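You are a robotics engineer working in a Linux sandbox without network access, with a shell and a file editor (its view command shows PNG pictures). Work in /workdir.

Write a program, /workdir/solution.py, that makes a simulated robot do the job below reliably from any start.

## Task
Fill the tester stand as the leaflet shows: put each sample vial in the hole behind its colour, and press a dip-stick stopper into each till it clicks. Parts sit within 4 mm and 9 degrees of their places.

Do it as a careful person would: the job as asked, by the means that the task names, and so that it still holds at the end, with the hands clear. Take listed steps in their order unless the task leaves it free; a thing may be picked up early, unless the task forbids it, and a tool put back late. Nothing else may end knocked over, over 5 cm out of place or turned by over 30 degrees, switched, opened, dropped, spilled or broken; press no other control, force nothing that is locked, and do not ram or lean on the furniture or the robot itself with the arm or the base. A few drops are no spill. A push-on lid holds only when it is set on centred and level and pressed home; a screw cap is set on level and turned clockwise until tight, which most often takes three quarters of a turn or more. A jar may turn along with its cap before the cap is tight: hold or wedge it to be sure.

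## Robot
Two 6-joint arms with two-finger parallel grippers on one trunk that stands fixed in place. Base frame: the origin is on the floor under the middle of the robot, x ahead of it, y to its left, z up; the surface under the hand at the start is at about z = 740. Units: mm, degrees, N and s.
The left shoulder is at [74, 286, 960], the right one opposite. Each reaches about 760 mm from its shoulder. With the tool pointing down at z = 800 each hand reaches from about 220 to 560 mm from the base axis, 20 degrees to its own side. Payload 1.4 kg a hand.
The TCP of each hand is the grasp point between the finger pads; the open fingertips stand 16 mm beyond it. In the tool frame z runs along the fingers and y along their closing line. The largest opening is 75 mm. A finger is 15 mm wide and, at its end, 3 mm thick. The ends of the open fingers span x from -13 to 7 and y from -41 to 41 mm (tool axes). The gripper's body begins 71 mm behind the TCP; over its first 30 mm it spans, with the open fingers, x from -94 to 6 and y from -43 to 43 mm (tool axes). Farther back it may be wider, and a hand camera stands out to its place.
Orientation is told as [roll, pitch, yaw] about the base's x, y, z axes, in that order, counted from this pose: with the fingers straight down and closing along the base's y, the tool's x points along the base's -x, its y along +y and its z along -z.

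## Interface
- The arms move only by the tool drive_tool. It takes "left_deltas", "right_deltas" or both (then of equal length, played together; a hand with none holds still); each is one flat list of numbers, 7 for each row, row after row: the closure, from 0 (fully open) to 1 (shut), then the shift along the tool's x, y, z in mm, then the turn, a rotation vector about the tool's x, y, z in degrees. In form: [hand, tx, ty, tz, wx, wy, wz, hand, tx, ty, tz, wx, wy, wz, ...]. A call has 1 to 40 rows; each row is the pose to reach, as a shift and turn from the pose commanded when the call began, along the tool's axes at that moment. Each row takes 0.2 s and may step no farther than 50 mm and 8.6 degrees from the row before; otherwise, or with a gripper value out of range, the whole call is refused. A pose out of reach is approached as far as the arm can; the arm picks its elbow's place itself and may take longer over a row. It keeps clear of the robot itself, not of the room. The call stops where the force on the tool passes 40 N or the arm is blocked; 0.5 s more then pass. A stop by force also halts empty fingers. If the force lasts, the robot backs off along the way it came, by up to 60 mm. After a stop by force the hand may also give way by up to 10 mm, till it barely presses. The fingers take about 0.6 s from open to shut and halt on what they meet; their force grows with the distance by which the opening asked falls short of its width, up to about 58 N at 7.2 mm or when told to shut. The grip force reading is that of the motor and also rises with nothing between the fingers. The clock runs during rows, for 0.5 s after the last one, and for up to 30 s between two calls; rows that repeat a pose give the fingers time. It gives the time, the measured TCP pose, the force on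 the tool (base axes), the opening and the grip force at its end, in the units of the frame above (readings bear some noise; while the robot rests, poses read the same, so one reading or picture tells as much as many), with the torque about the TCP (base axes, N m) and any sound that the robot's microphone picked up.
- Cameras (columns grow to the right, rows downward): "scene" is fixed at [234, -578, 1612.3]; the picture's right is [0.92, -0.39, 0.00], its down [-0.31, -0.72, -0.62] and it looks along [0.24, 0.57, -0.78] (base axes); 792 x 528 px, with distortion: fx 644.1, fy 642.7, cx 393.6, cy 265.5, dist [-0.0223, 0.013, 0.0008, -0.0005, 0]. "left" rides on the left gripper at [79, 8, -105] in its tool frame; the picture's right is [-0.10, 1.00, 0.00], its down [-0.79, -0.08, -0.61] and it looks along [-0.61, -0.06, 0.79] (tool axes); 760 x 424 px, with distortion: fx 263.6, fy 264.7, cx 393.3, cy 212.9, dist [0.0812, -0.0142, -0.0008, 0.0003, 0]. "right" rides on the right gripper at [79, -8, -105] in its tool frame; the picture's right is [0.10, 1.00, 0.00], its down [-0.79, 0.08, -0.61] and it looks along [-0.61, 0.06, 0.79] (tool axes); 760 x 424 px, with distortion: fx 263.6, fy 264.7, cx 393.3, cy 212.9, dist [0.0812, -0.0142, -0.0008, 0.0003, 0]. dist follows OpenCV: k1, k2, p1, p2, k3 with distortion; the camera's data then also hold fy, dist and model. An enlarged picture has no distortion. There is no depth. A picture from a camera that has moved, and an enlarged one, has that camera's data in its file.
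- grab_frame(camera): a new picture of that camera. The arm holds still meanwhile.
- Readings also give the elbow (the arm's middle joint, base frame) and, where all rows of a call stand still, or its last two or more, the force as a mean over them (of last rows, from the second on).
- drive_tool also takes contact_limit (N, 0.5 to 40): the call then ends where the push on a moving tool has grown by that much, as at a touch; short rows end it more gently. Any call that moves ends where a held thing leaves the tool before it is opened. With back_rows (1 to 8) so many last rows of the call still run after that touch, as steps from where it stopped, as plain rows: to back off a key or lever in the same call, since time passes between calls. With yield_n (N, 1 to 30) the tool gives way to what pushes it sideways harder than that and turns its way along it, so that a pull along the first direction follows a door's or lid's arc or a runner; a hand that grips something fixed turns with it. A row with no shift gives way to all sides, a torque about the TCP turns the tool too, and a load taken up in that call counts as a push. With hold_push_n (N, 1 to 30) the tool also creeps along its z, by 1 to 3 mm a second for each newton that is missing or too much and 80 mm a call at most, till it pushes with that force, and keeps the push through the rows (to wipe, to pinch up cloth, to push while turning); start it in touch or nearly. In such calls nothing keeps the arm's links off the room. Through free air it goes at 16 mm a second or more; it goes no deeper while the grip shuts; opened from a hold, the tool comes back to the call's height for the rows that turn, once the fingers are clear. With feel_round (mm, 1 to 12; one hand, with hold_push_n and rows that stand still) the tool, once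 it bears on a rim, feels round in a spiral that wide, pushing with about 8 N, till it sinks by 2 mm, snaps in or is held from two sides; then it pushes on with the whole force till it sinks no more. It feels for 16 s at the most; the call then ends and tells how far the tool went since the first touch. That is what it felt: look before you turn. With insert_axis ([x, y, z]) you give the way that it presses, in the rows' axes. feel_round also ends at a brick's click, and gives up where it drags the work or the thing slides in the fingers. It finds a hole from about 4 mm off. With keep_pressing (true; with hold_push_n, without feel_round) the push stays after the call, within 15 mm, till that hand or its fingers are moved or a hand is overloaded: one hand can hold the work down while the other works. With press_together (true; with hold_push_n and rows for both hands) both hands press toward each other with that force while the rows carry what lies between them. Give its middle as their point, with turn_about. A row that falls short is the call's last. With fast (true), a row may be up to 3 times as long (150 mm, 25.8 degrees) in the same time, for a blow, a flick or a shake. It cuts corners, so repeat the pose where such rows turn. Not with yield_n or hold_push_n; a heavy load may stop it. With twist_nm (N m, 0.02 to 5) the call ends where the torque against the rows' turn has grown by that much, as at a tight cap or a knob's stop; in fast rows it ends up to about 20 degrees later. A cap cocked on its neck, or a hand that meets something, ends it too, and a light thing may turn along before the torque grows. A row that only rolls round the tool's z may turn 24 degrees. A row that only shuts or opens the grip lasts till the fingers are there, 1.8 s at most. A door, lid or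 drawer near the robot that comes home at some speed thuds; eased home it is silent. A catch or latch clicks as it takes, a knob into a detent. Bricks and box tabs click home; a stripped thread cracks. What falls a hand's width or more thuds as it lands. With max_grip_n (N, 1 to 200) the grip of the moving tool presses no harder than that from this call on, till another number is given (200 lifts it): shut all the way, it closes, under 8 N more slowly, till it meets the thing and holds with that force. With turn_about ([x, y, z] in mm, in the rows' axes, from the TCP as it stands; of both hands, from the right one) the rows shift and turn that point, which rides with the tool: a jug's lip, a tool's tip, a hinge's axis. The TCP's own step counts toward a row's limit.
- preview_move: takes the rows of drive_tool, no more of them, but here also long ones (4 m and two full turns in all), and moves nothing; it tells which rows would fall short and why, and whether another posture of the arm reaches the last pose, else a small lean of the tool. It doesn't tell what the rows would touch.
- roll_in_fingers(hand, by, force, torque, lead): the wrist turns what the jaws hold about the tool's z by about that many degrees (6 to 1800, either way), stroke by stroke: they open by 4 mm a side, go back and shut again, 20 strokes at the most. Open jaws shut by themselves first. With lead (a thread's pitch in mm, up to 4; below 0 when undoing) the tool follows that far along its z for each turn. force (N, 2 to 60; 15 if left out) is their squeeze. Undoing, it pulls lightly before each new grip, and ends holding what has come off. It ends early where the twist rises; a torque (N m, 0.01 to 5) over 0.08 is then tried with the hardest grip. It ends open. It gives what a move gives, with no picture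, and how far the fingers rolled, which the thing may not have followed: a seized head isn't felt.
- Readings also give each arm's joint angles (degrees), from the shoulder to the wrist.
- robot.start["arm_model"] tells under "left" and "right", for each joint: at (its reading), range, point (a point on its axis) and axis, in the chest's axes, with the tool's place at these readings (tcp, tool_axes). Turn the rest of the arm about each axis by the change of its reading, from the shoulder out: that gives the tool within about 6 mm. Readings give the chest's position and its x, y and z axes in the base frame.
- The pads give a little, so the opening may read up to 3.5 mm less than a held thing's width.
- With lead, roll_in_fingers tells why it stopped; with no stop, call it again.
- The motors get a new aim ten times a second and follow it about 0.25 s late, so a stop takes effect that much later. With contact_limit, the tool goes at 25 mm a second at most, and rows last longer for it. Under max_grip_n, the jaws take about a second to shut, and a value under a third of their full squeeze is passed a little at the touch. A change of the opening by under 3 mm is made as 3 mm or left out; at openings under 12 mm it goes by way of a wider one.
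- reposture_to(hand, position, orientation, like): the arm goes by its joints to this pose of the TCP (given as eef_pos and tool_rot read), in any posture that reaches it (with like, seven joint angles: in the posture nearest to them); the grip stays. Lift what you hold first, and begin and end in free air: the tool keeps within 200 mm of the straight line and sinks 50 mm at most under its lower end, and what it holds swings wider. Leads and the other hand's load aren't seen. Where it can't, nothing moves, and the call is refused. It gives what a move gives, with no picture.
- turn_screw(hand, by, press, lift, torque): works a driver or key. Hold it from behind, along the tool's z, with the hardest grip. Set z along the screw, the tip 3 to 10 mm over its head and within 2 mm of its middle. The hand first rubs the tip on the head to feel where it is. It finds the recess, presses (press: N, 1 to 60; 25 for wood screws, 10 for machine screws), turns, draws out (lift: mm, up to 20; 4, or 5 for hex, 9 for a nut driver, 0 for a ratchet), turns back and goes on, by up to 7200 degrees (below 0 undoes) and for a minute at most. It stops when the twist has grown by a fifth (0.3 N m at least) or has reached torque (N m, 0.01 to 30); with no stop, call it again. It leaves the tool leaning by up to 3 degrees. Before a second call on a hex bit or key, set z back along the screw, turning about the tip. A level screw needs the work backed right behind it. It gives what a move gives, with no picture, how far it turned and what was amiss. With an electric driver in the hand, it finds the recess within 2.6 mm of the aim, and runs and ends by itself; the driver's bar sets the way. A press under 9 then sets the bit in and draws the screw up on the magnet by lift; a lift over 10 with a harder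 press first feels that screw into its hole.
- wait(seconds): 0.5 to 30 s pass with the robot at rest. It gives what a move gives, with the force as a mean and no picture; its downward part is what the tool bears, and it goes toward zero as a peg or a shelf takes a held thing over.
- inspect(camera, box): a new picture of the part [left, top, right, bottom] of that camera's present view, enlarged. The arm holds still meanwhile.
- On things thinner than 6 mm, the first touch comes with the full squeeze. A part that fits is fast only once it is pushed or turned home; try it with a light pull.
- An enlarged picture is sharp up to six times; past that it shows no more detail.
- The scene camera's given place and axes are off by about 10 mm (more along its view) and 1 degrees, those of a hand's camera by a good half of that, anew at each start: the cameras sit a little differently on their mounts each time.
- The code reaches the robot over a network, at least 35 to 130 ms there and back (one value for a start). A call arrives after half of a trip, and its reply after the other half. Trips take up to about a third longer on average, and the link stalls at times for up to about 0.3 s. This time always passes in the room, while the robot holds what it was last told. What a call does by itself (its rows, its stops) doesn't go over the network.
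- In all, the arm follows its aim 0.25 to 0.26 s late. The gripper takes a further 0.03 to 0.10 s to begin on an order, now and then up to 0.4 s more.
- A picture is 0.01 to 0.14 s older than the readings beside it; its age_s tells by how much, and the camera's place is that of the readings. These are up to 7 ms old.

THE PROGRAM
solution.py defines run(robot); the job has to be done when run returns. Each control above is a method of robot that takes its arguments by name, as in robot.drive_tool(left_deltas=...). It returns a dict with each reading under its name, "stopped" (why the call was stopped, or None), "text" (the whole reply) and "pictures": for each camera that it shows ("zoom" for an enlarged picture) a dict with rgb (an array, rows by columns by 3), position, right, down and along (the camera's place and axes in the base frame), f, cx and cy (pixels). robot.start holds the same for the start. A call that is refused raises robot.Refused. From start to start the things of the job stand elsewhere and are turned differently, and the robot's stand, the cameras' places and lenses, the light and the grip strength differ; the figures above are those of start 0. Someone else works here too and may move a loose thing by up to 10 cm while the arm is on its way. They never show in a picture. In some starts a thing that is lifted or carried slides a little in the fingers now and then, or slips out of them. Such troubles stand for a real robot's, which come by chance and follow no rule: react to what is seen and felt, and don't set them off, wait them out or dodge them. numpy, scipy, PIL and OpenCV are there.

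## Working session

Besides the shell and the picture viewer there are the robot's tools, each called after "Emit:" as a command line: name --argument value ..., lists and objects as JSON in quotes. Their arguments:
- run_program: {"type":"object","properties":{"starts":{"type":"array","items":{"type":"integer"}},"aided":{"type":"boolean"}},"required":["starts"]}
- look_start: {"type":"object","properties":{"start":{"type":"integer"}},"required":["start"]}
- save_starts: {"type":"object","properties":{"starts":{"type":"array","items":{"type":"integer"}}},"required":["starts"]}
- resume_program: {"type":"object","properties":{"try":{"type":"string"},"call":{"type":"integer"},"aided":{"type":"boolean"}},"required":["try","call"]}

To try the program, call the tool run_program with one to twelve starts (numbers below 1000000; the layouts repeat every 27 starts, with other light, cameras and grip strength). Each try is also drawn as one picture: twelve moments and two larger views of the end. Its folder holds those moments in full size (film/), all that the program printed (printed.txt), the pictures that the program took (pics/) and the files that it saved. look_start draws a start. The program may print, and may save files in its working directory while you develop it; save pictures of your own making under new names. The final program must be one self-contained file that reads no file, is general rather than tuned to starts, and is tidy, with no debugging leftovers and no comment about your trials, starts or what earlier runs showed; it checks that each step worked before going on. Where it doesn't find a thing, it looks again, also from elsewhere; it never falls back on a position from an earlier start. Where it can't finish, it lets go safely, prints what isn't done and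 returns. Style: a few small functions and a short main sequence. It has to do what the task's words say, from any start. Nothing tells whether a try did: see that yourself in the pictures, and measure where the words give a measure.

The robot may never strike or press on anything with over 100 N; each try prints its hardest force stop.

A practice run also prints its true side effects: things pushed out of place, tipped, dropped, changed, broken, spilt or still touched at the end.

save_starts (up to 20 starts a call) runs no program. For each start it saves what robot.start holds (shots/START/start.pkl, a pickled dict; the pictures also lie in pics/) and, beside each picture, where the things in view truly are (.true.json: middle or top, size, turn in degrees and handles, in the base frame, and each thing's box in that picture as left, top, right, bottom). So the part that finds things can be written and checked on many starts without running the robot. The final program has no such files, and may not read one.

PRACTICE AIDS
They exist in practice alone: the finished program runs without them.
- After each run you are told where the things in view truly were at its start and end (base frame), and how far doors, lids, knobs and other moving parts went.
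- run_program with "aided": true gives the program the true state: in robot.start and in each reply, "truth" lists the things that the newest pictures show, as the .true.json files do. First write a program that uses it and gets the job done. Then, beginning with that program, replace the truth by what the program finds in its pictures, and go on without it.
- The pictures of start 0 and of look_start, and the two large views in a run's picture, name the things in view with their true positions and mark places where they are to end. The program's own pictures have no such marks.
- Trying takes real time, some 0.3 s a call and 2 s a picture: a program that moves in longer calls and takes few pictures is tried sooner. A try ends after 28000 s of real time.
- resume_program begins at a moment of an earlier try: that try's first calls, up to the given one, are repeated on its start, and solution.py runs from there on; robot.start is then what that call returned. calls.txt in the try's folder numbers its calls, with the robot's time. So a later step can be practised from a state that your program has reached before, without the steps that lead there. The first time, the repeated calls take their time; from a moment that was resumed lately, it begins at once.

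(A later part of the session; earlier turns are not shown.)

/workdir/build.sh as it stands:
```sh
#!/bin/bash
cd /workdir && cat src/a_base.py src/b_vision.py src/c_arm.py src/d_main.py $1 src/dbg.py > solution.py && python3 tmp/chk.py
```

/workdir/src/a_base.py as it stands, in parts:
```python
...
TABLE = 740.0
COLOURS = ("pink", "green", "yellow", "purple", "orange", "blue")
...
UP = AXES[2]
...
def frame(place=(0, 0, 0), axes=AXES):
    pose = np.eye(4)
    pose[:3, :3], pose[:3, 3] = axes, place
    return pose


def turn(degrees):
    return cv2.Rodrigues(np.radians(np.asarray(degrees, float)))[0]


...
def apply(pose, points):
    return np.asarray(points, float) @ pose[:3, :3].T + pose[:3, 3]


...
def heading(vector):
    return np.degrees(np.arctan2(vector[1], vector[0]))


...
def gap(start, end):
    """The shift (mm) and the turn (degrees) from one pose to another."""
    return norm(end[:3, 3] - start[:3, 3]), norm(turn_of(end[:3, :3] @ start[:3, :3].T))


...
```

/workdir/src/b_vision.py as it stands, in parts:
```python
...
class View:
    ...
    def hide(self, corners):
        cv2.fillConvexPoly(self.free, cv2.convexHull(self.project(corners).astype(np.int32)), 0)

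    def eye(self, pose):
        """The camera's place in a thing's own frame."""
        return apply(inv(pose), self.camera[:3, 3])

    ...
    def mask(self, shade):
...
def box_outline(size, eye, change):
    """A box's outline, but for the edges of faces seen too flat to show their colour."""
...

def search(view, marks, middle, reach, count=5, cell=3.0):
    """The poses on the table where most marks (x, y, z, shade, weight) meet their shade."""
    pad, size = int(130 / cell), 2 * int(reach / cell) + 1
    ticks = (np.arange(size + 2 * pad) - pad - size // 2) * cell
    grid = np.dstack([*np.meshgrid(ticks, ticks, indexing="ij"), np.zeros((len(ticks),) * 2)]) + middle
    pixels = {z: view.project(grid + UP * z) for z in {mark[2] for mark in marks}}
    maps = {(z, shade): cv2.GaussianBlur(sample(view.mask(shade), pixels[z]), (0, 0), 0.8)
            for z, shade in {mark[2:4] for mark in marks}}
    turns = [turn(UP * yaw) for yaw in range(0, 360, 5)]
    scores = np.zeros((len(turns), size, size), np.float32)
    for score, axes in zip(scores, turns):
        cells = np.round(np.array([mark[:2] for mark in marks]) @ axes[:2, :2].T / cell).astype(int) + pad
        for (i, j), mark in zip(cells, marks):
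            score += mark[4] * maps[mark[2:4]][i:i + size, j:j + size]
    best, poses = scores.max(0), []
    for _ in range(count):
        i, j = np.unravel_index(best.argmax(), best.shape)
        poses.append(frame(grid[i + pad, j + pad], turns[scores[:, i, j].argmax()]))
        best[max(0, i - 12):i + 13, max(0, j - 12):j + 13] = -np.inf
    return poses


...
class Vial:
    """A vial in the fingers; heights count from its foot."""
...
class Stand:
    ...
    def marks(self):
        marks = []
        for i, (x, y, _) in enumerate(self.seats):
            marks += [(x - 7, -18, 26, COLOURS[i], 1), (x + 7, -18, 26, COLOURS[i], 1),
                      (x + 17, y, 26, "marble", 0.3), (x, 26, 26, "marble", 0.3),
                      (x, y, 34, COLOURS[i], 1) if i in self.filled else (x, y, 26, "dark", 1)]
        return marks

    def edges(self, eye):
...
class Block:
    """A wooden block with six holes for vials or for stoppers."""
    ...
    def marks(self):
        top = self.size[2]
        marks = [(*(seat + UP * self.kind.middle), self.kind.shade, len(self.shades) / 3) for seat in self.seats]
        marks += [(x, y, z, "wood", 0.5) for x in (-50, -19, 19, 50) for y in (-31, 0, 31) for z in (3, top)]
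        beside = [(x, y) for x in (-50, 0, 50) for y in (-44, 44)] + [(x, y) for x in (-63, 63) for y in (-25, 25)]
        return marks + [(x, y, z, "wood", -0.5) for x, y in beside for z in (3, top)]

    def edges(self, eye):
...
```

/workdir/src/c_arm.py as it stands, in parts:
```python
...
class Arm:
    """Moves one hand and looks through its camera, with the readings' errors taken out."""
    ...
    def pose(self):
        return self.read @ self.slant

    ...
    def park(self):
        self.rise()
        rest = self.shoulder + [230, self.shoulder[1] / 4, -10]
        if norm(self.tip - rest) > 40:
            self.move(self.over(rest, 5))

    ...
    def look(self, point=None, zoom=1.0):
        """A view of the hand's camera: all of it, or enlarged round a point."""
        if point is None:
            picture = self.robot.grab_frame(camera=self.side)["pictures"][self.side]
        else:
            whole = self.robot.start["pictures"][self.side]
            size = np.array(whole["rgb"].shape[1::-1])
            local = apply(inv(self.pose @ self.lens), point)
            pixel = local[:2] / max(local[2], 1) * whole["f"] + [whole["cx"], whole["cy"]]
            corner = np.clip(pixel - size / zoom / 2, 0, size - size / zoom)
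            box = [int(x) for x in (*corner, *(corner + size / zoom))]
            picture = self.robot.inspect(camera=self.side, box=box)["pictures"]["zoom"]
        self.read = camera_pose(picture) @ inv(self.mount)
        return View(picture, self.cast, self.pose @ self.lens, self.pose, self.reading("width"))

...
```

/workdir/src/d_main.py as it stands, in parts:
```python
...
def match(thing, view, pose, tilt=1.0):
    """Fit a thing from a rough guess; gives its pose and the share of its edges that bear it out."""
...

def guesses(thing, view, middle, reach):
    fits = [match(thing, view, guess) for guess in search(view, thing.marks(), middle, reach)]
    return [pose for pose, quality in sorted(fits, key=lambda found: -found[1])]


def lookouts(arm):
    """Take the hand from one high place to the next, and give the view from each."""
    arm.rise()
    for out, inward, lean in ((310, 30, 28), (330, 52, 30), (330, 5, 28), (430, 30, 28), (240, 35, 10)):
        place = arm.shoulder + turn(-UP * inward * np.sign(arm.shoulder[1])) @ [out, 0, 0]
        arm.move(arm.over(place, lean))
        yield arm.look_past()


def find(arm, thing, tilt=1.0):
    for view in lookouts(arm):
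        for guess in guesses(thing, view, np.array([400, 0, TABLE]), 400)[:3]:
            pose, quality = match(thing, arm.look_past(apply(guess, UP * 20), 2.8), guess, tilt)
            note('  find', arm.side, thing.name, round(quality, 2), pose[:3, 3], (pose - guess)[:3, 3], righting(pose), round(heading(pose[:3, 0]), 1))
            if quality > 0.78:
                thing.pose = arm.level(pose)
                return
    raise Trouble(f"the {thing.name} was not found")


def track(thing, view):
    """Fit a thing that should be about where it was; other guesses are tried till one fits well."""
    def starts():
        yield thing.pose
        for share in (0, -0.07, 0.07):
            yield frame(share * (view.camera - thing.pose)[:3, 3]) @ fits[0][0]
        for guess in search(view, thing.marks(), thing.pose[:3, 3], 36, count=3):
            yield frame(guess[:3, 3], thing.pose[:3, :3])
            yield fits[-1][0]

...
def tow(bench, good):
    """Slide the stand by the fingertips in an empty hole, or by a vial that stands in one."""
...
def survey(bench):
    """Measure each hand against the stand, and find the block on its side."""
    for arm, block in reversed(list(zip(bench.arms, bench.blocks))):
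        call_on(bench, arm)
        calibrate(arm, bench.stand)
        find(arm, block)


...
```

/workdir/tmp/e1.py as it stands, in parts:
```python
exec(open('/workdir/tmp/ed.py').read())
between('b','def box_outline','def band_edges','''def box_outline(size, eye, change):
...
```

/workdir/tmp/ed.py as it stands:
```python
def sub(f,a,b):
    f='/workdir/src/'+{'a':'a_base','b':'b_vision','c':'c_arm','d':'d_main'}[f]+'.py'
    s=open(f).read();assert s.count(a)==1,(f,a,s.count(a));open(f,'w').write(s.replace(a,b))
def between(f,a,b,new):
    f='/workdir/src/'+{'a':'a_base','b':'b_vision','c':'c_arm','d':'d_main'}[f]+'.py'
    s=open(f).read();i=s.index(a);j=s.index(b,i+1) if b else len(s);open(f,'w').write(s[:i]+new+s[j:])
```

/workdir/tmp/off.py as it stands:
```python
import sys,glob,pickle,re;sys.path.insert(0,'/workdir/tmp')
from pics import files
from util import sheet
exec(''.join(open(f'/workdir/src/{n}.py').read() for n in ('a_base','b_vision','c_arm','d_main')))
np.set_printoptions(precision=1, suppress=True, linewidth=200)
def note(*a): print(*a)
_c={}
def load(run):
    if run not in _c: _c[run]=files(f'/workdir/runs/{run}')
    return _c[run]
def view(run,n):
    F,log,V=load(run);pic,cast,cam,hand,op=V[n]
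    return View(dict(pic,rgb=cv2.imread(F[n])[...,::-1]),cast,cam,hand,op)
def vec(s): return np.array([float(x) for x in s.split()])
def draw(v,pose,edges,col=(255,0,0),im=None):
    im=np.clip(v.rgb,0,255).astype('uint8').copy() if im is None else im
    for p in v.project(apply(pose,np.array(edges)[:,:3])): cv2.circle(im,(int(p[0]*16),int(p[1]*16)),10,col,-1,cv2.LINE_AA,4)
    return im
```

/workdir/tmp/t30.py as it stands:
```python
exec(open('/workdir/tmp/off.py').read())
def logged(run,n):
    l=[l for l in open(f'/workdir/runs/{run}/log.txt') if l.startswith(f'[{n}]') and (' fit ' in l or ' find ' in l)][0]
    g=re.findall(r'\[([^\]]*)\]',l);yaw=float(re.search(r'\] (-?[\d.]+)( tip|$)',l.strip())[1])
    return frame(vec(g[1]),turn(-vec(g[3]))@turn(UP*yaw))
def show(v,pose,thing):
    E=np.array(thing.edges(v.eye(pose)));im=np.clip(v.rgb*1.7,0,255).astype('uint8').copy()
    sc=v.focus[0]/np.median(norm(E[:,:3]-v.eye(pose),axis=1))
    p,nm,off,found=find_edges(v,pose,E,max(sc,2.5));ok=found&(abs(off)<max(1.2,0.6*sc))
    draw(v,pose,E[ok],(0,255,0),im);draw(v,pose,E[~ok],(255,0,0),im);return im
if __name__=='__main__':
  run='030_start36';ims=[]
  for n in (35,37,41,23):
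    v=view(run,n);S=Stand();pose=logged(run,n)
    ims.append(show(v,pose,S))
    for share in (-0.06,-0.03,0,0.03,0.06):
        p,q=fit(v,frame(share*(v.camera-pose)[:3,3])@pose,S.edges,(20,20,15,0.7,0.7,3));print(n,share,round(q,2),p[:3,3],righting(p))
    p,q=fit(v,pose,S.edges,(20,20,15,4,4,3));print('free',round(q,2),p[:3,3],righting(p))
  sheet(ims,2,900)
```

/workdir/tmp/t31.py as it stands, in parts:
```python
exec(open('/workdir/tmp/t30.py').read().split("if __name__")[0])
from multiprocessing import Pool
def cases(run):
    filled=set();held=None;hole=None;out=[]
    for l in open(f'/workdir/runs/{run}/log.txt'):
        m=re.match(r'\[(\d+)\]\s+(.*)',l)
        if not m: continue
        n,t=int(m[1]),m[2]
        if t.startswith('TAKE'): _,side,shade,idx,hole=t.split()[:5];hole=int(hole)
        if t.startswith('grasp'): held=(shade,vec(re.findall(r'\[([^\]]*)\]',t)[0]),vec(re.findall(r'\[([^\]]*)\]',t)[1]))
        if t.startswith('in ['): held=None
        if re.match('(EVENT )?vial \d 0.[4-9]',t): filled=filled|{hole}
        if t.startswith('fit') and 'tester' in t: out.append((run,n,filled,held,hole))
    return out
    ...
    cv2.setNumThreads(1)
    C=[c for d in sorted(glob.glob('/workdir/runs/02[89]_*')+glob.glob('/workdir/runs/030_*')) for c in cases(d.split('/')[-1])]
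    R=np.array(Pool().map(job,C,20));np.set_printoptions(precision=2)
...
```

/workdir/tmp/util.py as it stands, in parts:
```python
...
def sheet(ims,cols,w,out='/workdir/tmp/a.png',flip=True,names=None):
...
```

```bash
cd /workdir && cat > tmp/drift.py <<'EOF'
"""drift.py RUN.. : true moves of the blocks and the stand"""
import pickle,numpy as np,sys,glob
for R in sys.argv[1:]:
  for d in sorted(glob.glob(f'/workdir/runs/{R}_*')):
    log,_=pickle.load(open(d+'/log.pkl','rb'));out=[]
    for key in ('vial block','stopper block','marble'):
        T=[(n,np.array(t['centre'][:2]),t['yaw']) for n,k,kw,r in log for t in r.get('truth') or [] if key in t['name']]
        if not T: continue
        jumps=[(b[0],int(np.linalg.norm(b[1]-a[1]))) for a,b in zip(T,T[1:]) if np.linalg.norm(b[1]-a[1])>1.5]
        tot=np.linalg.norm(T[-1][1]-T[0][1])
        if tot>2: out.append(f'{key} {tot:.0f}mm {T[-1][2]-T[0][2]:.0f}deg {jumps[:8]}')
    if out: print(d.split('/')[-1],'; '.join(out))
EOF
python3 tmp/drift.py 028 029 030 031
```

```text
028_start15 vial block 11mm 0deg [(73, 3), (131, 2), (187, 3)]; stopper block 5mm 0deg []
028_start16 vial block 15mm -1deg [(39, 2), (67, 2), (95, 2), (123, 2), (151, 3), (179, 2)]; stopper block 8mm 0deg [(219, 2), (315, 2), (351, 2)]
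028_start17 vial block 14mm 0deg [(59, 4), (87, 2), (121, 2), (151, 2), (209, 3)]; stopper block 4mm 0deg []
028_start19 vial block 14mm 1deg [(49, 3), (77, 2), (105, 3), (133, 2), (189, 3)]; stopper block 4mm 1deg []
028_start20 vial block 9mm 0deg [(49, 2), (105, 2), (189, 2)]; stopper block 4mm 0deg []
028_start21 vial block 13mm 1deg [(39, 2), (67, 2), (97, 3), (153, 2), (181, 3)]; stopper block 4mm 0deg []
029_start23 vial block 17mm 2deg [(41, 3), (69, 2), (97, 2), (125, 2), (199, 4), (227, 3)]; stopper block 3mm 0deg []
029_start24 vial block 13mm 0deg [(60, 3), (116, 2), (144, 2), (172, 2), (200, 3)]; stopper block 7mm 1deg [(381, 4)]; marble 22mm 2deg [(40, 22)]
029_start25 vial block 16mm 1deg [(49, 3), (82, 2), (110, 3), (138, 3), (194, 4)]; stopper block 3mm 0deg []
029_start26 vial block 11mm -1deg [(49, 3), (77, 3), (105, 2), (133, 2), (189, 2)]; stopper block 4mm 0deg [(268, 2)]
029_start27 vial block 15mm 0deg [(68, 3), (101, 2), (159, 2), (187, 4), (223, 2)]; stopper block 5mm -1deg []; marble 25mm 0deg [(48, 24)]
029_start28 vial block 14mm 0deg [(39, 2), (69, 2), (97, 3), (125, 2), (153, 3), (183, 2)]; stopper block 3mm 3deg [(269, 3), (271, 6), (275, 6), (378, 2), (390, 4), (437, 3)]
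029_start30 vial block 14mm 1deg [(79, 3), (107, 2), (143, 2), (185, 2), (213, 3)]; stopper block 7mm 0deg [(245, 2), (349, 2)]
029_start31 vial block 13mm -1deg [(44, 5), (109, 2), (141, 2), (169, 2), (197, 2)]; stopper block 5mm -4deg [(287, 6), (379, 3), (465, 6), (482, 5), (484, 2), (519, 2)]
030_start32 vial block 12mm -1deg [(46, 2), (76, 2), (138, 2), (168, 3), (196, 3)]; stopper block 5mm 0deg []
030_start33 vial block 14mm 1deg [(61, 2), (89, 2), (125, 2), (153, 3), (181, 2), (211, 3)]; stopper block 6mm 1deg [(426, 2)]; marble 107mm 2deg [(42, 92), (251, 17)]
030_start34 vial block 14mm 0deg [(39, 3), (67, 2), (135, 3), (163, 2), (191, 2)]; stopper block 6mm 0deg [(373, 2)]
030_start35 vial block 15mm 1deg [(39, 3), (75, 2), (103, 2), (131, 2), (159, 2), (187, 3)]; stopper block 4mm 0deg []
030_start36 vial block 10mm 0deg [(187, 2), (249, 2), (279, 2), (347, 3)]; stopper block 4mm 1deg [(502, 2)]
030_start38 vial block 14mm 0deg [(39, 2), (67, 2), (95, 2), (131, 3), (159, 2), (197, 3)]; stopper block 6mm -1deg [(299, 2)]
030_start39 vial block 13mm -1deg [(39, 2), (67, 2), (101, 2), (139, 2), (167, 2), (195, 4)]; stopper block 4mm -2deg []; marble 19mm 0deg [(272, 19)]
030_start40 vial block 16mm 1deg [(48, 3), (81, 4), (111, 2), (141, 2), (169, 2), (201, 3)]; stopper block 6mm 0deg [(328, 2), (359, 2)]
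031_start36 vial block 14mm 1deg [(57, 3), (85, 2), (113, 2), (143, 2), (207, 4)]; stopper block 6mm 0deg [(248, 2), (418, 2)]; marble 26mm 0deg [(38, 26)]
031_start42 vial block 12mm -1deg [(39, 3), (75, 2), (103, 2), (131, 2), (161, 2), (199, 2)]; stopper block 7mm -1deg []
031_start43 vial block 14mm 1deg [(39, 3), (67, 2), (129, 3), (157, 2), (185, 2)]; stopper block 6mm 1deg [(252, 2)]
031_start44 vial block 13mm 0deg [(61, 2), (91, 2), (119, 2), (151, 2), (179, 2), (211, 3)]; stopper block 4mm 0deg []
031_start45 vial block 15mm 0deg [(39, 3), (85, 3), (113, 2), (141, 2), (169, 2), (199, 3)]; stopper block 4mm -1deg [(418, 3)]
031_start46 vial block 15mm 0deg [(49, 2), (77, 2), (105, 2), (133, 2), (163, 3), (193, 3)]; stopper block 3mm 1deg []
031_start48 vial block 11mm 0deg [(39, 3), (99, 2), (157, 2), (185, 2)]; stopper block 5mm 1deg []
031_start49 vial block 15mm 0deg [(49, 2), (77, 3), (107, 2), (141, 3), (175, 3), (203, 2)]; stopper block 4mm -1deg []
031_start50 vial block 16mm 0deg [(41, 2), (69, 2), (125, 5), (181, 2), (209, 3)]; stopper block 5mm 0deg [(290, 2)]
031_start51 vial block 13mm 0deg [(57, 3), (115, 2), (149, 2), (177, 2), (211, 3)]; stopper block 4mm -1deg [(244, 2)]; marble 21mm 2deg [(38, 21)]
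```

```bash
cd /workdir && cat > tmp/t32.py <<'EOF'
exec(open('/workdir/tmp/t30.py').read().split("if __name__")[0])
def before(run,n):
    l=[l for l in open(f'/workdir/runs/{run}/log.txt') if l.startswith(f'[{n}]') and ' fit ' in l][0]
    g=re.findall(r'\[([^\]]*)\]',l);yaw=float(re.search(r'\] (-?[\d.]+)( tip|$)',l.strip())[1])
    return frame(vec(g[1])-vec(g[2]),turn(UP*yaw))
if __name__=='__main__':
  ims=[]
  for run,n,k in (('031_start45',43,'S'),('031_start45',49,'S'),('031_start45',221,'B'),('031_start48',207,'B')):
    v=view(run,n);T=Stand() if k=='S' else Block(Stopper,46,46,6.1,['white']*6)
    T.pose=before(run,n)
    if k=='S': v.hide(apply(frame(apply(v.hand,[27.4,0,42.3])),Vial.hull))
    im=draw(v,T.pose,T.edges(v.eye(T.pose)))
    G=search(v,T.marks(),T.pose[:3,3],36,count=3)
    print(n,T.pose[:3,3],heading(T.pose[:3,0]),[(g[:3,3],round(heading(g[:3,0]))) for g in G])
    p,q=track(T,v);print(q,p[:3,3])
    g=frame(G[0][:3,3],T.pose[:3,:3]);draw(v,g,T.edges(v.eye(g)),(0,255,255),im)
    ims.append(im)
  sheet(ims,2,760)
EOF
python3 tmp/t32.py; grep -c "not where" runs/02[89]_*/log.txt runs/03*/log.txt | grep -v ":0"
```

```text
43 [566.2  67.6 740. ] -14.099999999999998 [(array([563.2,  40.6, 740. ]), -5), (array([602.2,  64.6, 740. ]), 165), (array([533.2,  82.6, 740. ]), 165)]
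0.2777777777777778 [580.2  65.7 733.2]
49 [565.6  66.7 740.3] -14.7 [(array([562.6,  42.7, 740.3]), -5), (array([601.6,  66.7, 740.3]), 165), (array([535.6,  84.7, 740.3]), 165)]
0.3081395348837209 [565.   65.6 744.6]
221 [ 521.6 -129.5  732.2] 86.0 [(array([ 557.6, -150.5,  732.2]), -135), (array([ 512.6, -165.5,  732.2]), -5), (array([ 536.6, -108.5,  732.2]), -100)]
0.950530035335689 [ 520.2 -134.6  743.8]
207 [ 531.6 -107.   733.5] 52.0 [(array([ 564.6, -143. ,  733.5]), 140), (array([558.6, -95. , 733.5]), 145), (array([516.6, -74. , 733.5]), 155)]
0.10062893081761007 [ 547.  -119.1  715.1]
runs/030_start36/log.txt:1
runs/031_start45/log.txt:3
runs/031_start48/log.txt:1
```

View /workdir/tmp/a.png

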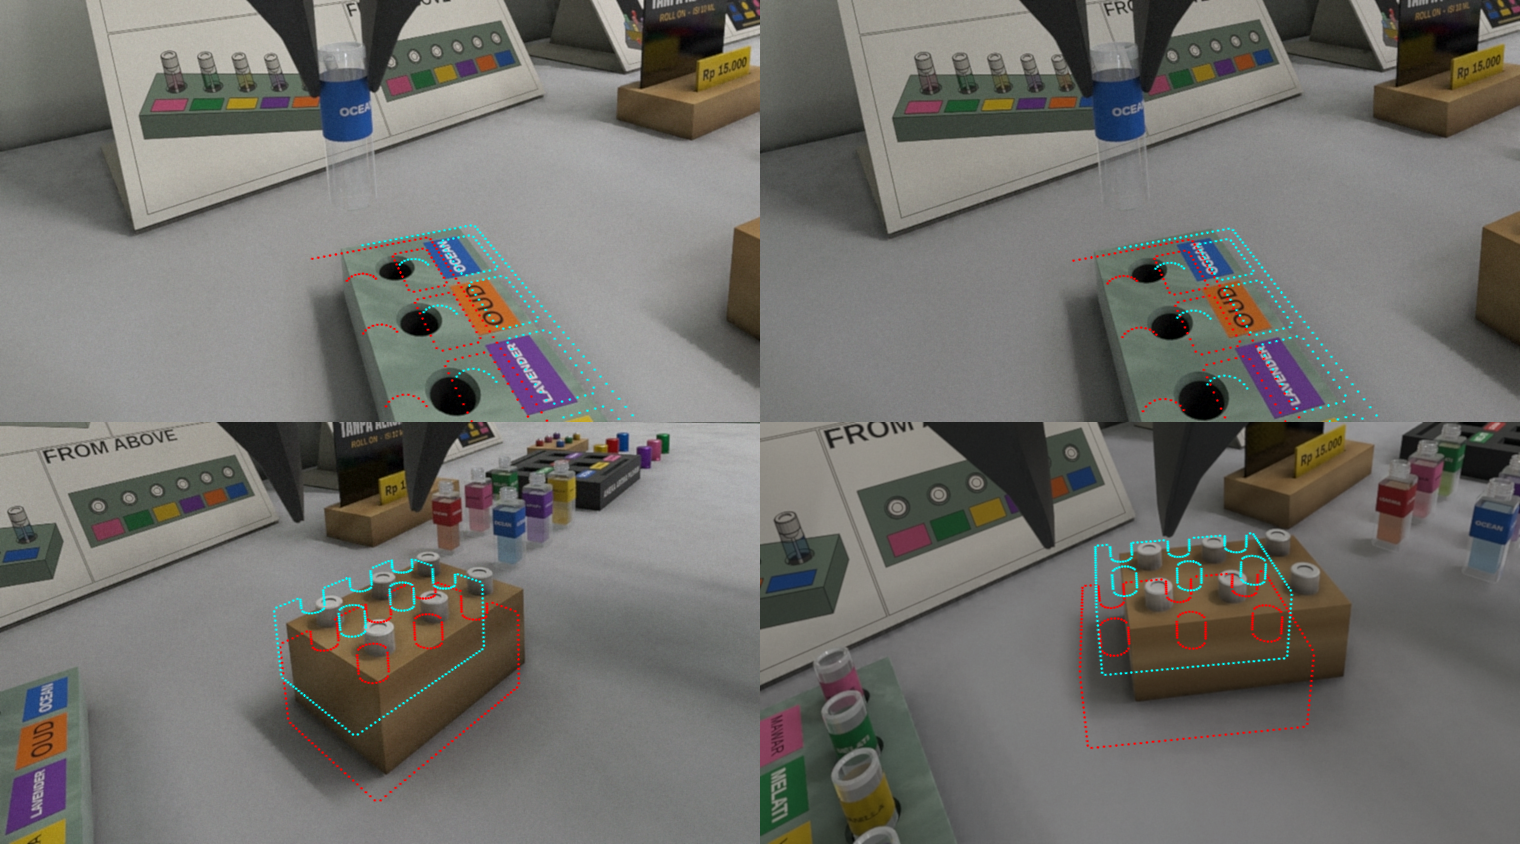

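```bash
cd /workdir && cp -r src src_031 && cat > tmp/t33.py <<'EOF'
"""robustness of track() to a wrong prior, and rank of the right guess in find()"""
exec(open('/workdir/tmp/t30.py').read().split("if __name__")[0])
from multiprocessing import Pool
import time
def thing_of(name,filled,parts):
    if 'tester' in name: T=Stand();T.filled=set(filled);return T
    T=Block(Vial,16,5,8.4,COLOURS) if 'vial' in name else Block(Stopper,46,46,6.1,['white']*6)
    k='vial' if 'vial' in name else 'stopper'
    if k in parts: T.parts={i:s for i,s in parts[k].items() if i<6};T.shades=list(parts[k].values())
    return T
def cases(run):
    filled=set();held=None;hole=None;out=[];parts={};finds=[]
    for l in open(f'/workdir/runs/{run}/log.txt'):
        m=re.match(r'\[(\d+)\]\s+(.*)',l)
        if not m: continue
        n,t=int(m[1]),m[2]
        if t.startswith('TAKE'):
            _,side,shade,idx,hole=t.split()[:5];hole=int(hole);k='stopper' if shade=='white' else 'vial'
            parts=dict(parts,**{k:eval(t[t.index('{'):])})
        if t.startswith('grasp'):
            held=(shade,vec(re.findall(r'\[([^\]]*)\]',t)[0]));parts=dict(parts,**{k:{i:s for i,s in parts[k].items() if i!=int(idx)}})
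        if t.startswith('in ['): held=None
        if re.match(r'(EVENT )?vial \d 0.[4-9]',t): filled=filled|{hole}
        if t.startswith(('fit','find')) and float(t.split()[4])>0.8:
            c=(run,n,t.split()[2],filled,parts,held)
            if t.startswith('find'): finds.append(c)
            elif vec(re.findall(r'\[([^\]]*)\]',t)[-1])[2]>874: out.append(c)
    return out,finds
def job(c):
    run,n,name,filled,parts,held=c
    v=view(run,n);T=thing_of(name,filled,parts);true=logged(run,n)
    if held: v.hide(apply(frame(apply(v.hand,held[1])),(Stopper if held[0]=='white' else Vial).hull))
    r=np.random.default_rng(n);a=r.uniform(0,7);d=r.uniform(10,28)
    T.pose=frame(true[:3,3]+[d*np.cos(a),d*np.sin(a),r.uniform(-12,12)],turn(UP*(heading(true[:3,0])+r.uniform(-2.5,2.5))))
    t=time.time();p,q=track(T,v)
    return name,gap(p,true)[0]<4 and q>0.62,gap(p,true)[0]>=4 and q>0.62,time.time()-t,run,n
def job2(c):
    run,n,name,filled,parts,held=c
    log=load(run)[1];m=max(i for i,k,kw,r in log if i<n and k=='grab_frame')
    ms=[m]
    K={i:k for i,k,kw,r in log}
    while K.get(ms[-1]-5)=='grab_frame' and K.get(ms[-1]-2)=='inspect' and K.get(ms[-1]-3)=='inspect': ms.append(ms[-1]-5)
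    out=[]
    for m in ms:
        v=view(run,m);T=thing_of(name,filled,parts);true=logged(run,n)
        G=guesses(T,v,np.array([400,0,TABLE]),400)
        ok=[gap(g,true)[0]<30 and abs((heading(g[:3,0])-heading(true[:3,0])+90)%180-90)<10 for g in G]
        out.append((name,ok.index(True) if any(ok) else 9,run,m))
    return out
if __name__=='__main__':
    cv2.setNumThreads(1)
    A=[cases(d.split('/')[-1]) for d in sorted(glob.glob('/workdir/runs/02[89]_*')+glob.glob('/workdir/runs/03[01]_*'))]
    if 't' in sys.argv[1]:
        C=[c for a in A for c in a[0]][::3]
        R=Pool().map(job,C,10)
        for name in ('tester','vial','stopper'):
            r=[x for x in R if x[0]==name];print(name,len(r),'ok',sum(x[1] for x in r),'false',sum(x[2] for x in r),'t',round(np.mean([x[3] for x in r]),2),[x[4:] for x in r if not x[1]][:4])
    if 'f' in sys.argv[1]:
        R=sum(Pool().map(job2,[c for a in A for c in a[1] if c[2] in sys.argv[2]],4),[])
        for name in ('tester','vial','stopper'):
            r=[x for x in R if x[0]==name]
            if r: print(name,np.bincount([x[1] for x in r]),[x[2:] for x in r if x[1]>2][:8])
EOF
time python3 tmp/t33.py tf vial,stopper
```

```text
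tester 99 ok 98 false 0 t 0.3 [('030_start33', 65)]
vial 35 ok 35 false 0 t 0.18 []
stopper 32 ok 32 false 0 t 0.12 []
vial [36  0  0  0  0  0  0  0  0  4] [('028_start20', 30), ('028_start20', 25), ('029_start26', 30), ('029_start26', 25)]
stopper [71  1  0  0  0  0  0  0  0 40] [('028_start17', 27), ('028_start17', 22), ('028_start17', 17), ('028_start17', 12), ('028_start17', 250), ('028_start17', 240), ('028_start17', 235), ('028_start19', 17)]
real	1m7.794s
user	2m11.606s
sys	0m1.430s
```

```bash
cd /workdir && cat > tmp/t34.py <<'EOF'
exec(open('/workdir/tmp/t33.py').read().split("if __name__=='__main__':\n    cv2")[0])
ims=[]
for run,n,name in (('028_start17',12,'stopper'),('028_start17',27,'stopper'),('028_start19',17,'stopper'),('028_start20',25,'vial')):
    v=view(run,n);T=thing_of(name,(),{})
    im=np.clip(v.rgb*1.3,0,255).astype('uint8').copy()
    for g,c in zip(search(v,T.marks(),np.array([400,0,TABLE]),400),((255,0,0),(0,255,0),(0,0,255),(255,255,0),(0,255,255))):
        draw(v,g,box_outline(T.size,v.eye(g),np.zeros(4)),c,im)
    ims+=[im,np.dstack([v.mask('wood'),v.mask(T.kind.shade)*.5,v.mask(T.kind.shade)*.5]).__mul__(255).astype('uint8')]
sheet(ims,2,760)
EOF
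python3 tmp/t34.py
```

```text
(no output)
```

View /workdir/tmp/a.png

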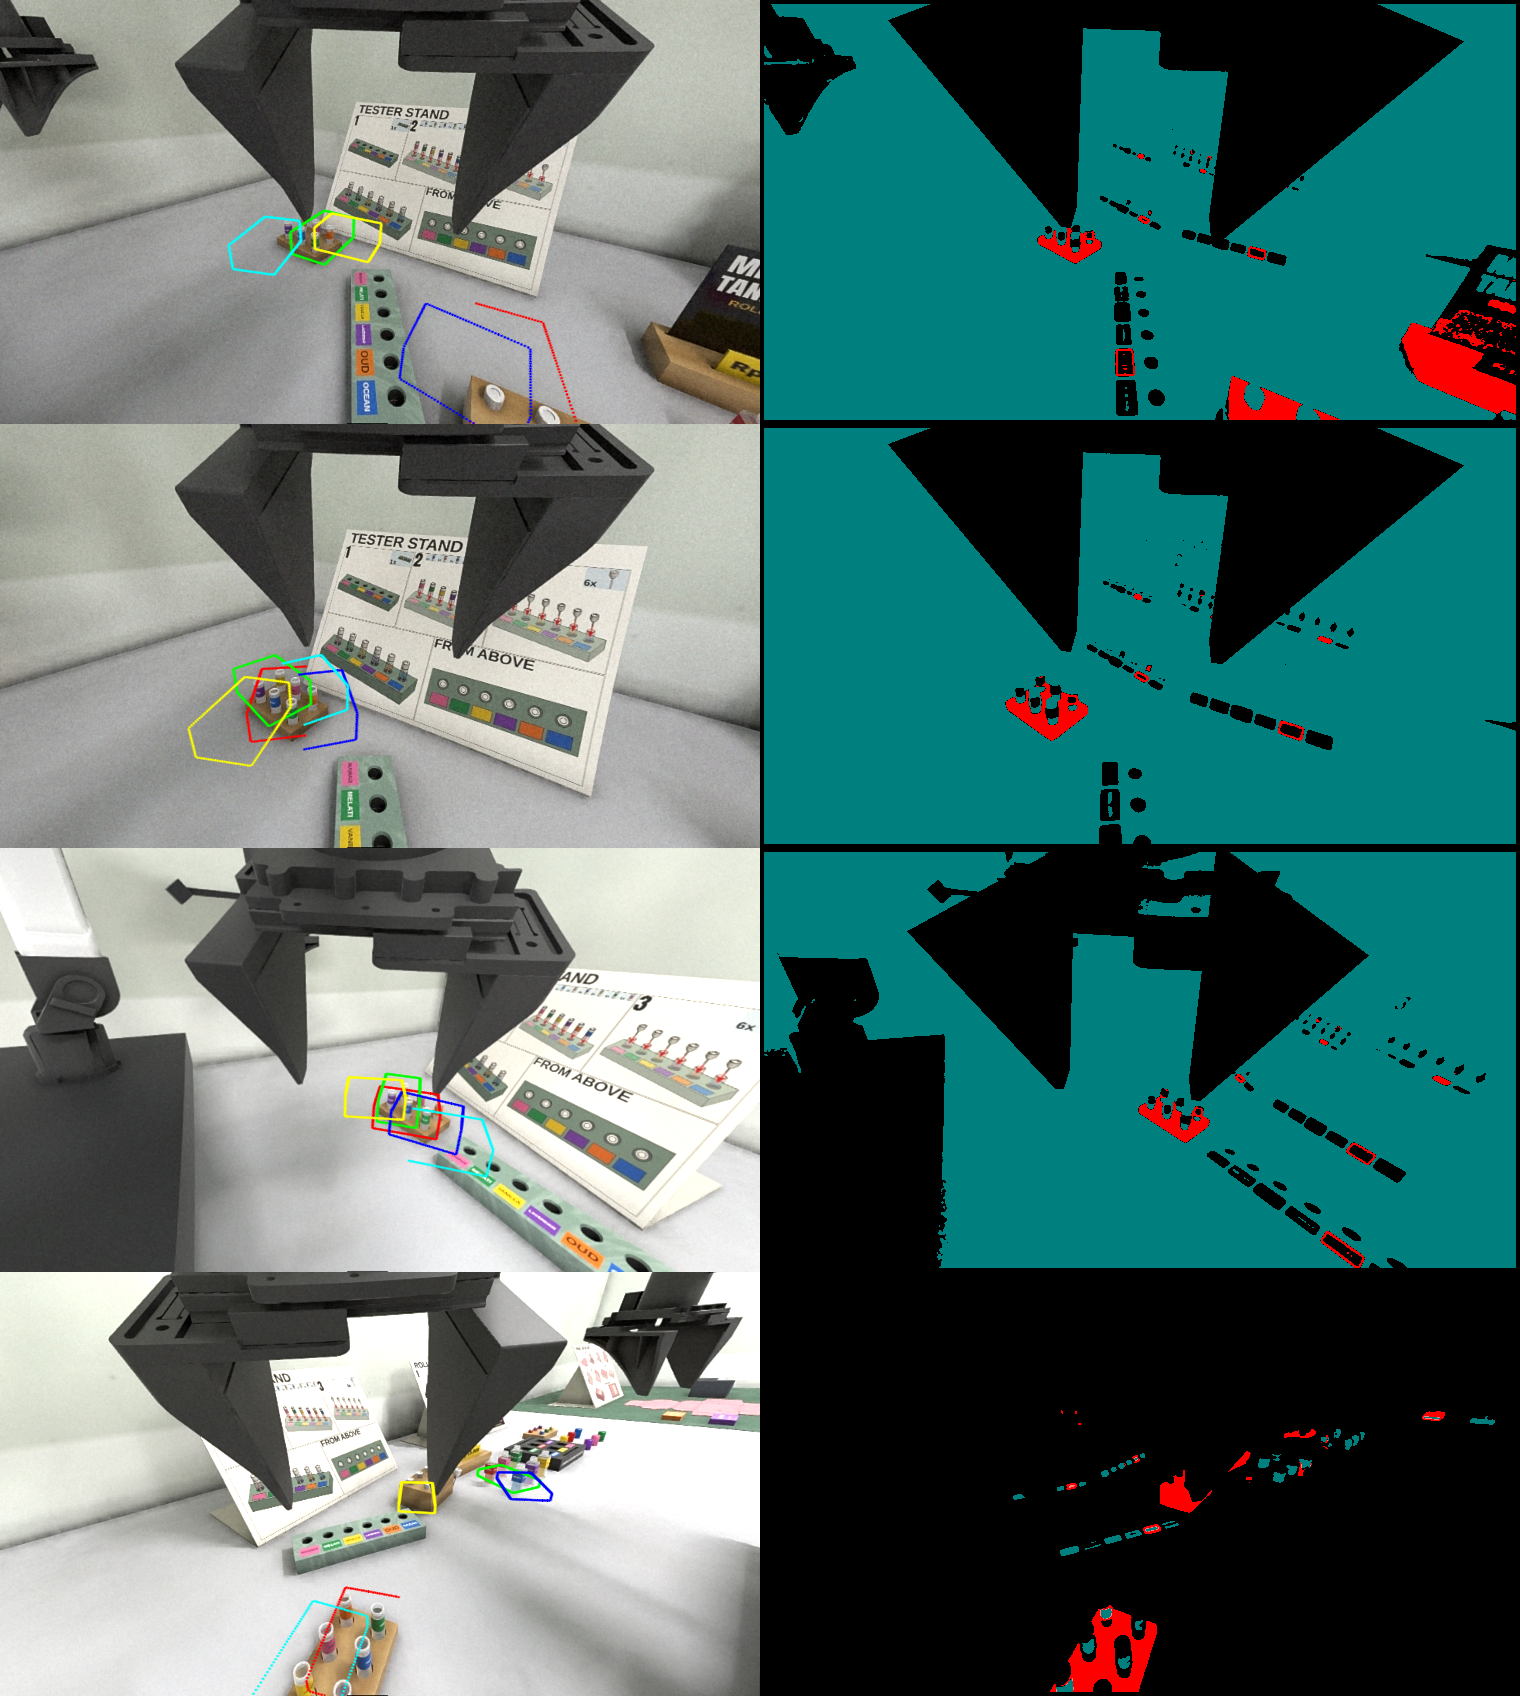

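```bash
cd /workdir && sed -i 's/d=r.uniform(10,28)/d=r.uniform(20,42)/; s/\[::3\]/[::1]/' tmp/t33.py && python3 tmp/t33.py t && cat > tmp/e2.py <<'EOF'
exec(open('/workdir/tmp/ed.py').read())
sub('b','def search(view, marks, middle, reach, count=5, cell=3.0):','def search(view, marks, middle, reach, yaws, count=5, cell=3.0):')
sub('b','    turns = [turn(UP * yaw) for yaw in range(0, 360, 5)]','    turns = [turn(UP * yaw) for yaw in yaws]')
sub('b','    best, poses = scores.max(0), []','    best, poses, apart = scores.max(0), [], min(12, size // 8)')
sub('b','best[max(0, i - 12):i + 13, max(0, j - 12):j + 13] = -np.inf','best[max(0, i - apart):i + apart + 1, max(0, j - apart):j + apart + 1] = -np.inf')
sub('d','''def guesses(thing, view, middle, reach):
    fits = [match(thing, view, guess) for guess in search(view, thing.marks(), middle, reach)]
''','''def guesses(thing, view):
    """Where on the table a thing may be, the likeliest pose first."""
    poses = search(view, thing.marks(), [400, 0, TABLE], 400, range(0, 360, 5))
    fits = [match(thing, view, pose) for pose in poses]
''')
sub('d','guesses(thing, view, np.array([400, 0, TABLE]), 400)[:3]','guesses(thing, view)[:3]')
sub('d','''    for out, inward, lean in ((310, 30, 28), (330, 52, 30), (330, 5, 28), (430, 30, 28), (240, 35, 10)):''',
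'''    for out, inward, lean in ((310, 30, 28), (240, 35, 10), (330, 52, 30), (330, 5, 28), (430, 30, 28), (220, 0, 5)):''')
sub('d','''        for guess in search(view, thing.marks(), thing.pose[:3, 3], 36, count=3):
            yield frame(guess[:3, 3], thing.pose[:3, :3])
''','''        for guess in search(view, thing.marks(), thing.pose[:3, 3], 54, [heading(thing.pose[:3, 0])]):
            yield guess
''')
EOF
python3 tmp/e2.py && sed -i 's/G=guesses(T,v,np.array(\[400,0,TABLE\]),400)/G=guesses(T,v)/' tmp/t33.py && sed -i 's/36,count=3)/54,[heading(T.pose[:3,0])])/' tmp/t32.py && python3 tmp/t33.py t && python3 tmp/t32.py | grep -v array
```

```text
tester 291 ok 282 false 0 t 0.32 [('028_start20', 455), ('029_start30', 249), ('029_start31', 201), ('030_start33', 65)]
vial 92 ok 79 false 0 t 0.23 [('028_start15', 28), ('028_start16', 28), ('028_start21', 28), ('029_start23', 28)]
stopper 115 ok 105 false 0 t 0.17 [('028_start21', 248), ('029_start24', 296), ('029_start24', 494), ('030_start35', 286)]
tester 291 ok 291 false 0 t 0.34 []
vial 92 ok 92 false 0 t 0.19 []
stopper 115 ok 115 false 0 t 0.14 []
0.9777777777777777 [561.6  51.8 743.5]
0.9325842696629213 [562.4  53.2 744. ]
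0.950530035335689 [ 520.2 -134.6  743.8]
0.948905109489051 [ 528.2 -135.6  746.5]
```

```bash
cd /workdir && cat > tmp/x_tow.py <<'EOF'
def run(robot):
    arms = Arm(robot, "left"), Arm(robot, "right")
    blocks = Block(Vial, 16, 5, 8.4, COLOURS), Block(Stopper, 46, 46, 6.1, ["white"] * 6)
    bench = SimpleNamespace(arms=arms, arm=arms[0], stand=Stand(), blocks=blocks)
    survey(bench)
    start = bench.stand.pose
    tow(bench, lambda pose: start[0, 3] - pose[0, 3] > 70)
    for arm in arms:
        arm.park()
EOF
./build.sh tmp/x_tow.py; grep -h TOW runs/0[23]*/log.txt | awk '{print $NF}' | sort -n | uniq -c | tr '\n' ';'
```

```text
      4 20;      6 25;      1 35;      1 110;
```

Emit:
run_program --starts '[36]' --aided true

```text
start 36: the program ran to its end; ended at 58 s after 45 calls; force stops 0; side effects: none; picture: runs/032_start36/film.png
truly, at the start (base frame, mm): marble tester stand middle [575.0, 102.0, 753.0], turned -6.0 degrees; pink sample vial middle [586.0, 251.0, 768.0], turned -66.0 degrees; green sample vial middle [567.0, 200.0, 768.0], turned -66.0 degrees; yellow sample vial middle [571.0, 285.0, 768.0], turned -66.0 degrees; purple sample vial middle [536.0, 270.0, 768.0], turned -66.0 degrees; orange sample vial middle [602.0, 216.0, 768.0], turned -66.0 degrees; blue sample vial middle [552.0, 235.0, 768.0], turned -66.0 degrees; dip-stick stopper middle [483.0, -68.0, 772.0], turned -80.0 degrees; dip-stick stopper middle [489.0, -105.0, 772.0], turned -80.0 degrees; dip-stick stopper middle [496.0, -143.0, 772.0], turned -80.0 degrees; dip-stick stopper middle [520.0, -61.0, 772.0], turned -80.0 degrees; dip-stick stopper middle [527.0, -98.0, 772.0], turned -80.0 degrees; dip-stick stopper middle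 [534.0, -136.0, 772.0], turned -80.0 degrees; stopper block middle [508.0, -102.0, 763.0], turned -80.0 degrees; blue roll-on bottle middle [495.0, -298.0, 773.0], turned -90.0 degrees; vial block middle [569.0, 243.0, 748.0], turned -66.0 degrees
truly, at the end (base frame, mm): marble tester stand middle [508.0, 114.0, 753.0], turned -4.0 degrees; pink sample vial middle [586.0, 251.0, 768.0], turned -66.0 degrees; green sample vial middle [567.0, 200.0, 768.0], turned -66.0 degrees; yellow sample vial middle [571.0, 285.0, 768.0], turned -66.0 degrees; purple sample vial middle [536.0, 270.0, 768.0], turned -66.0 degrees; orange sample vial middle [602.0, 216.0, 768.0], turned -66.0 degrees; blue sample vial middle [552.0, 235.0, 768.0], turned -66.0 degrees; dip-stick stopper middle [483.0, -68.0, 772.0], turned -80.0 degrees; dip-stick stopper middle [489.0, -105.0, 772.0], turned -80.0 degrees; dip-stick stopper middle [496.0, -143.0, 772.0], turned -80.0 degrees; dip-stick stopper middle [520.0, -61.0, 772.0], turned -80.0 degrees; dip-stick stopper middle [527.0, -98.0, 772.0], turned -80.0 degrees; dip-stick stopper middle [534.0, -136.0, 772.0], turned -80.0 degrees; purple roll-on bottle middle [495.0, -354.0, 773.0], turned -90.0 degrees; yellow roll-on bottle middle [495.0, -410.0, 773.0], turned -90.0 degrees; blue roll-on bottle middle [495.0, -298.0, 773.0], turned -90.0 degrees
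```

```bash
cd /workdir && ./build.sh
```

```text
(no output)
```

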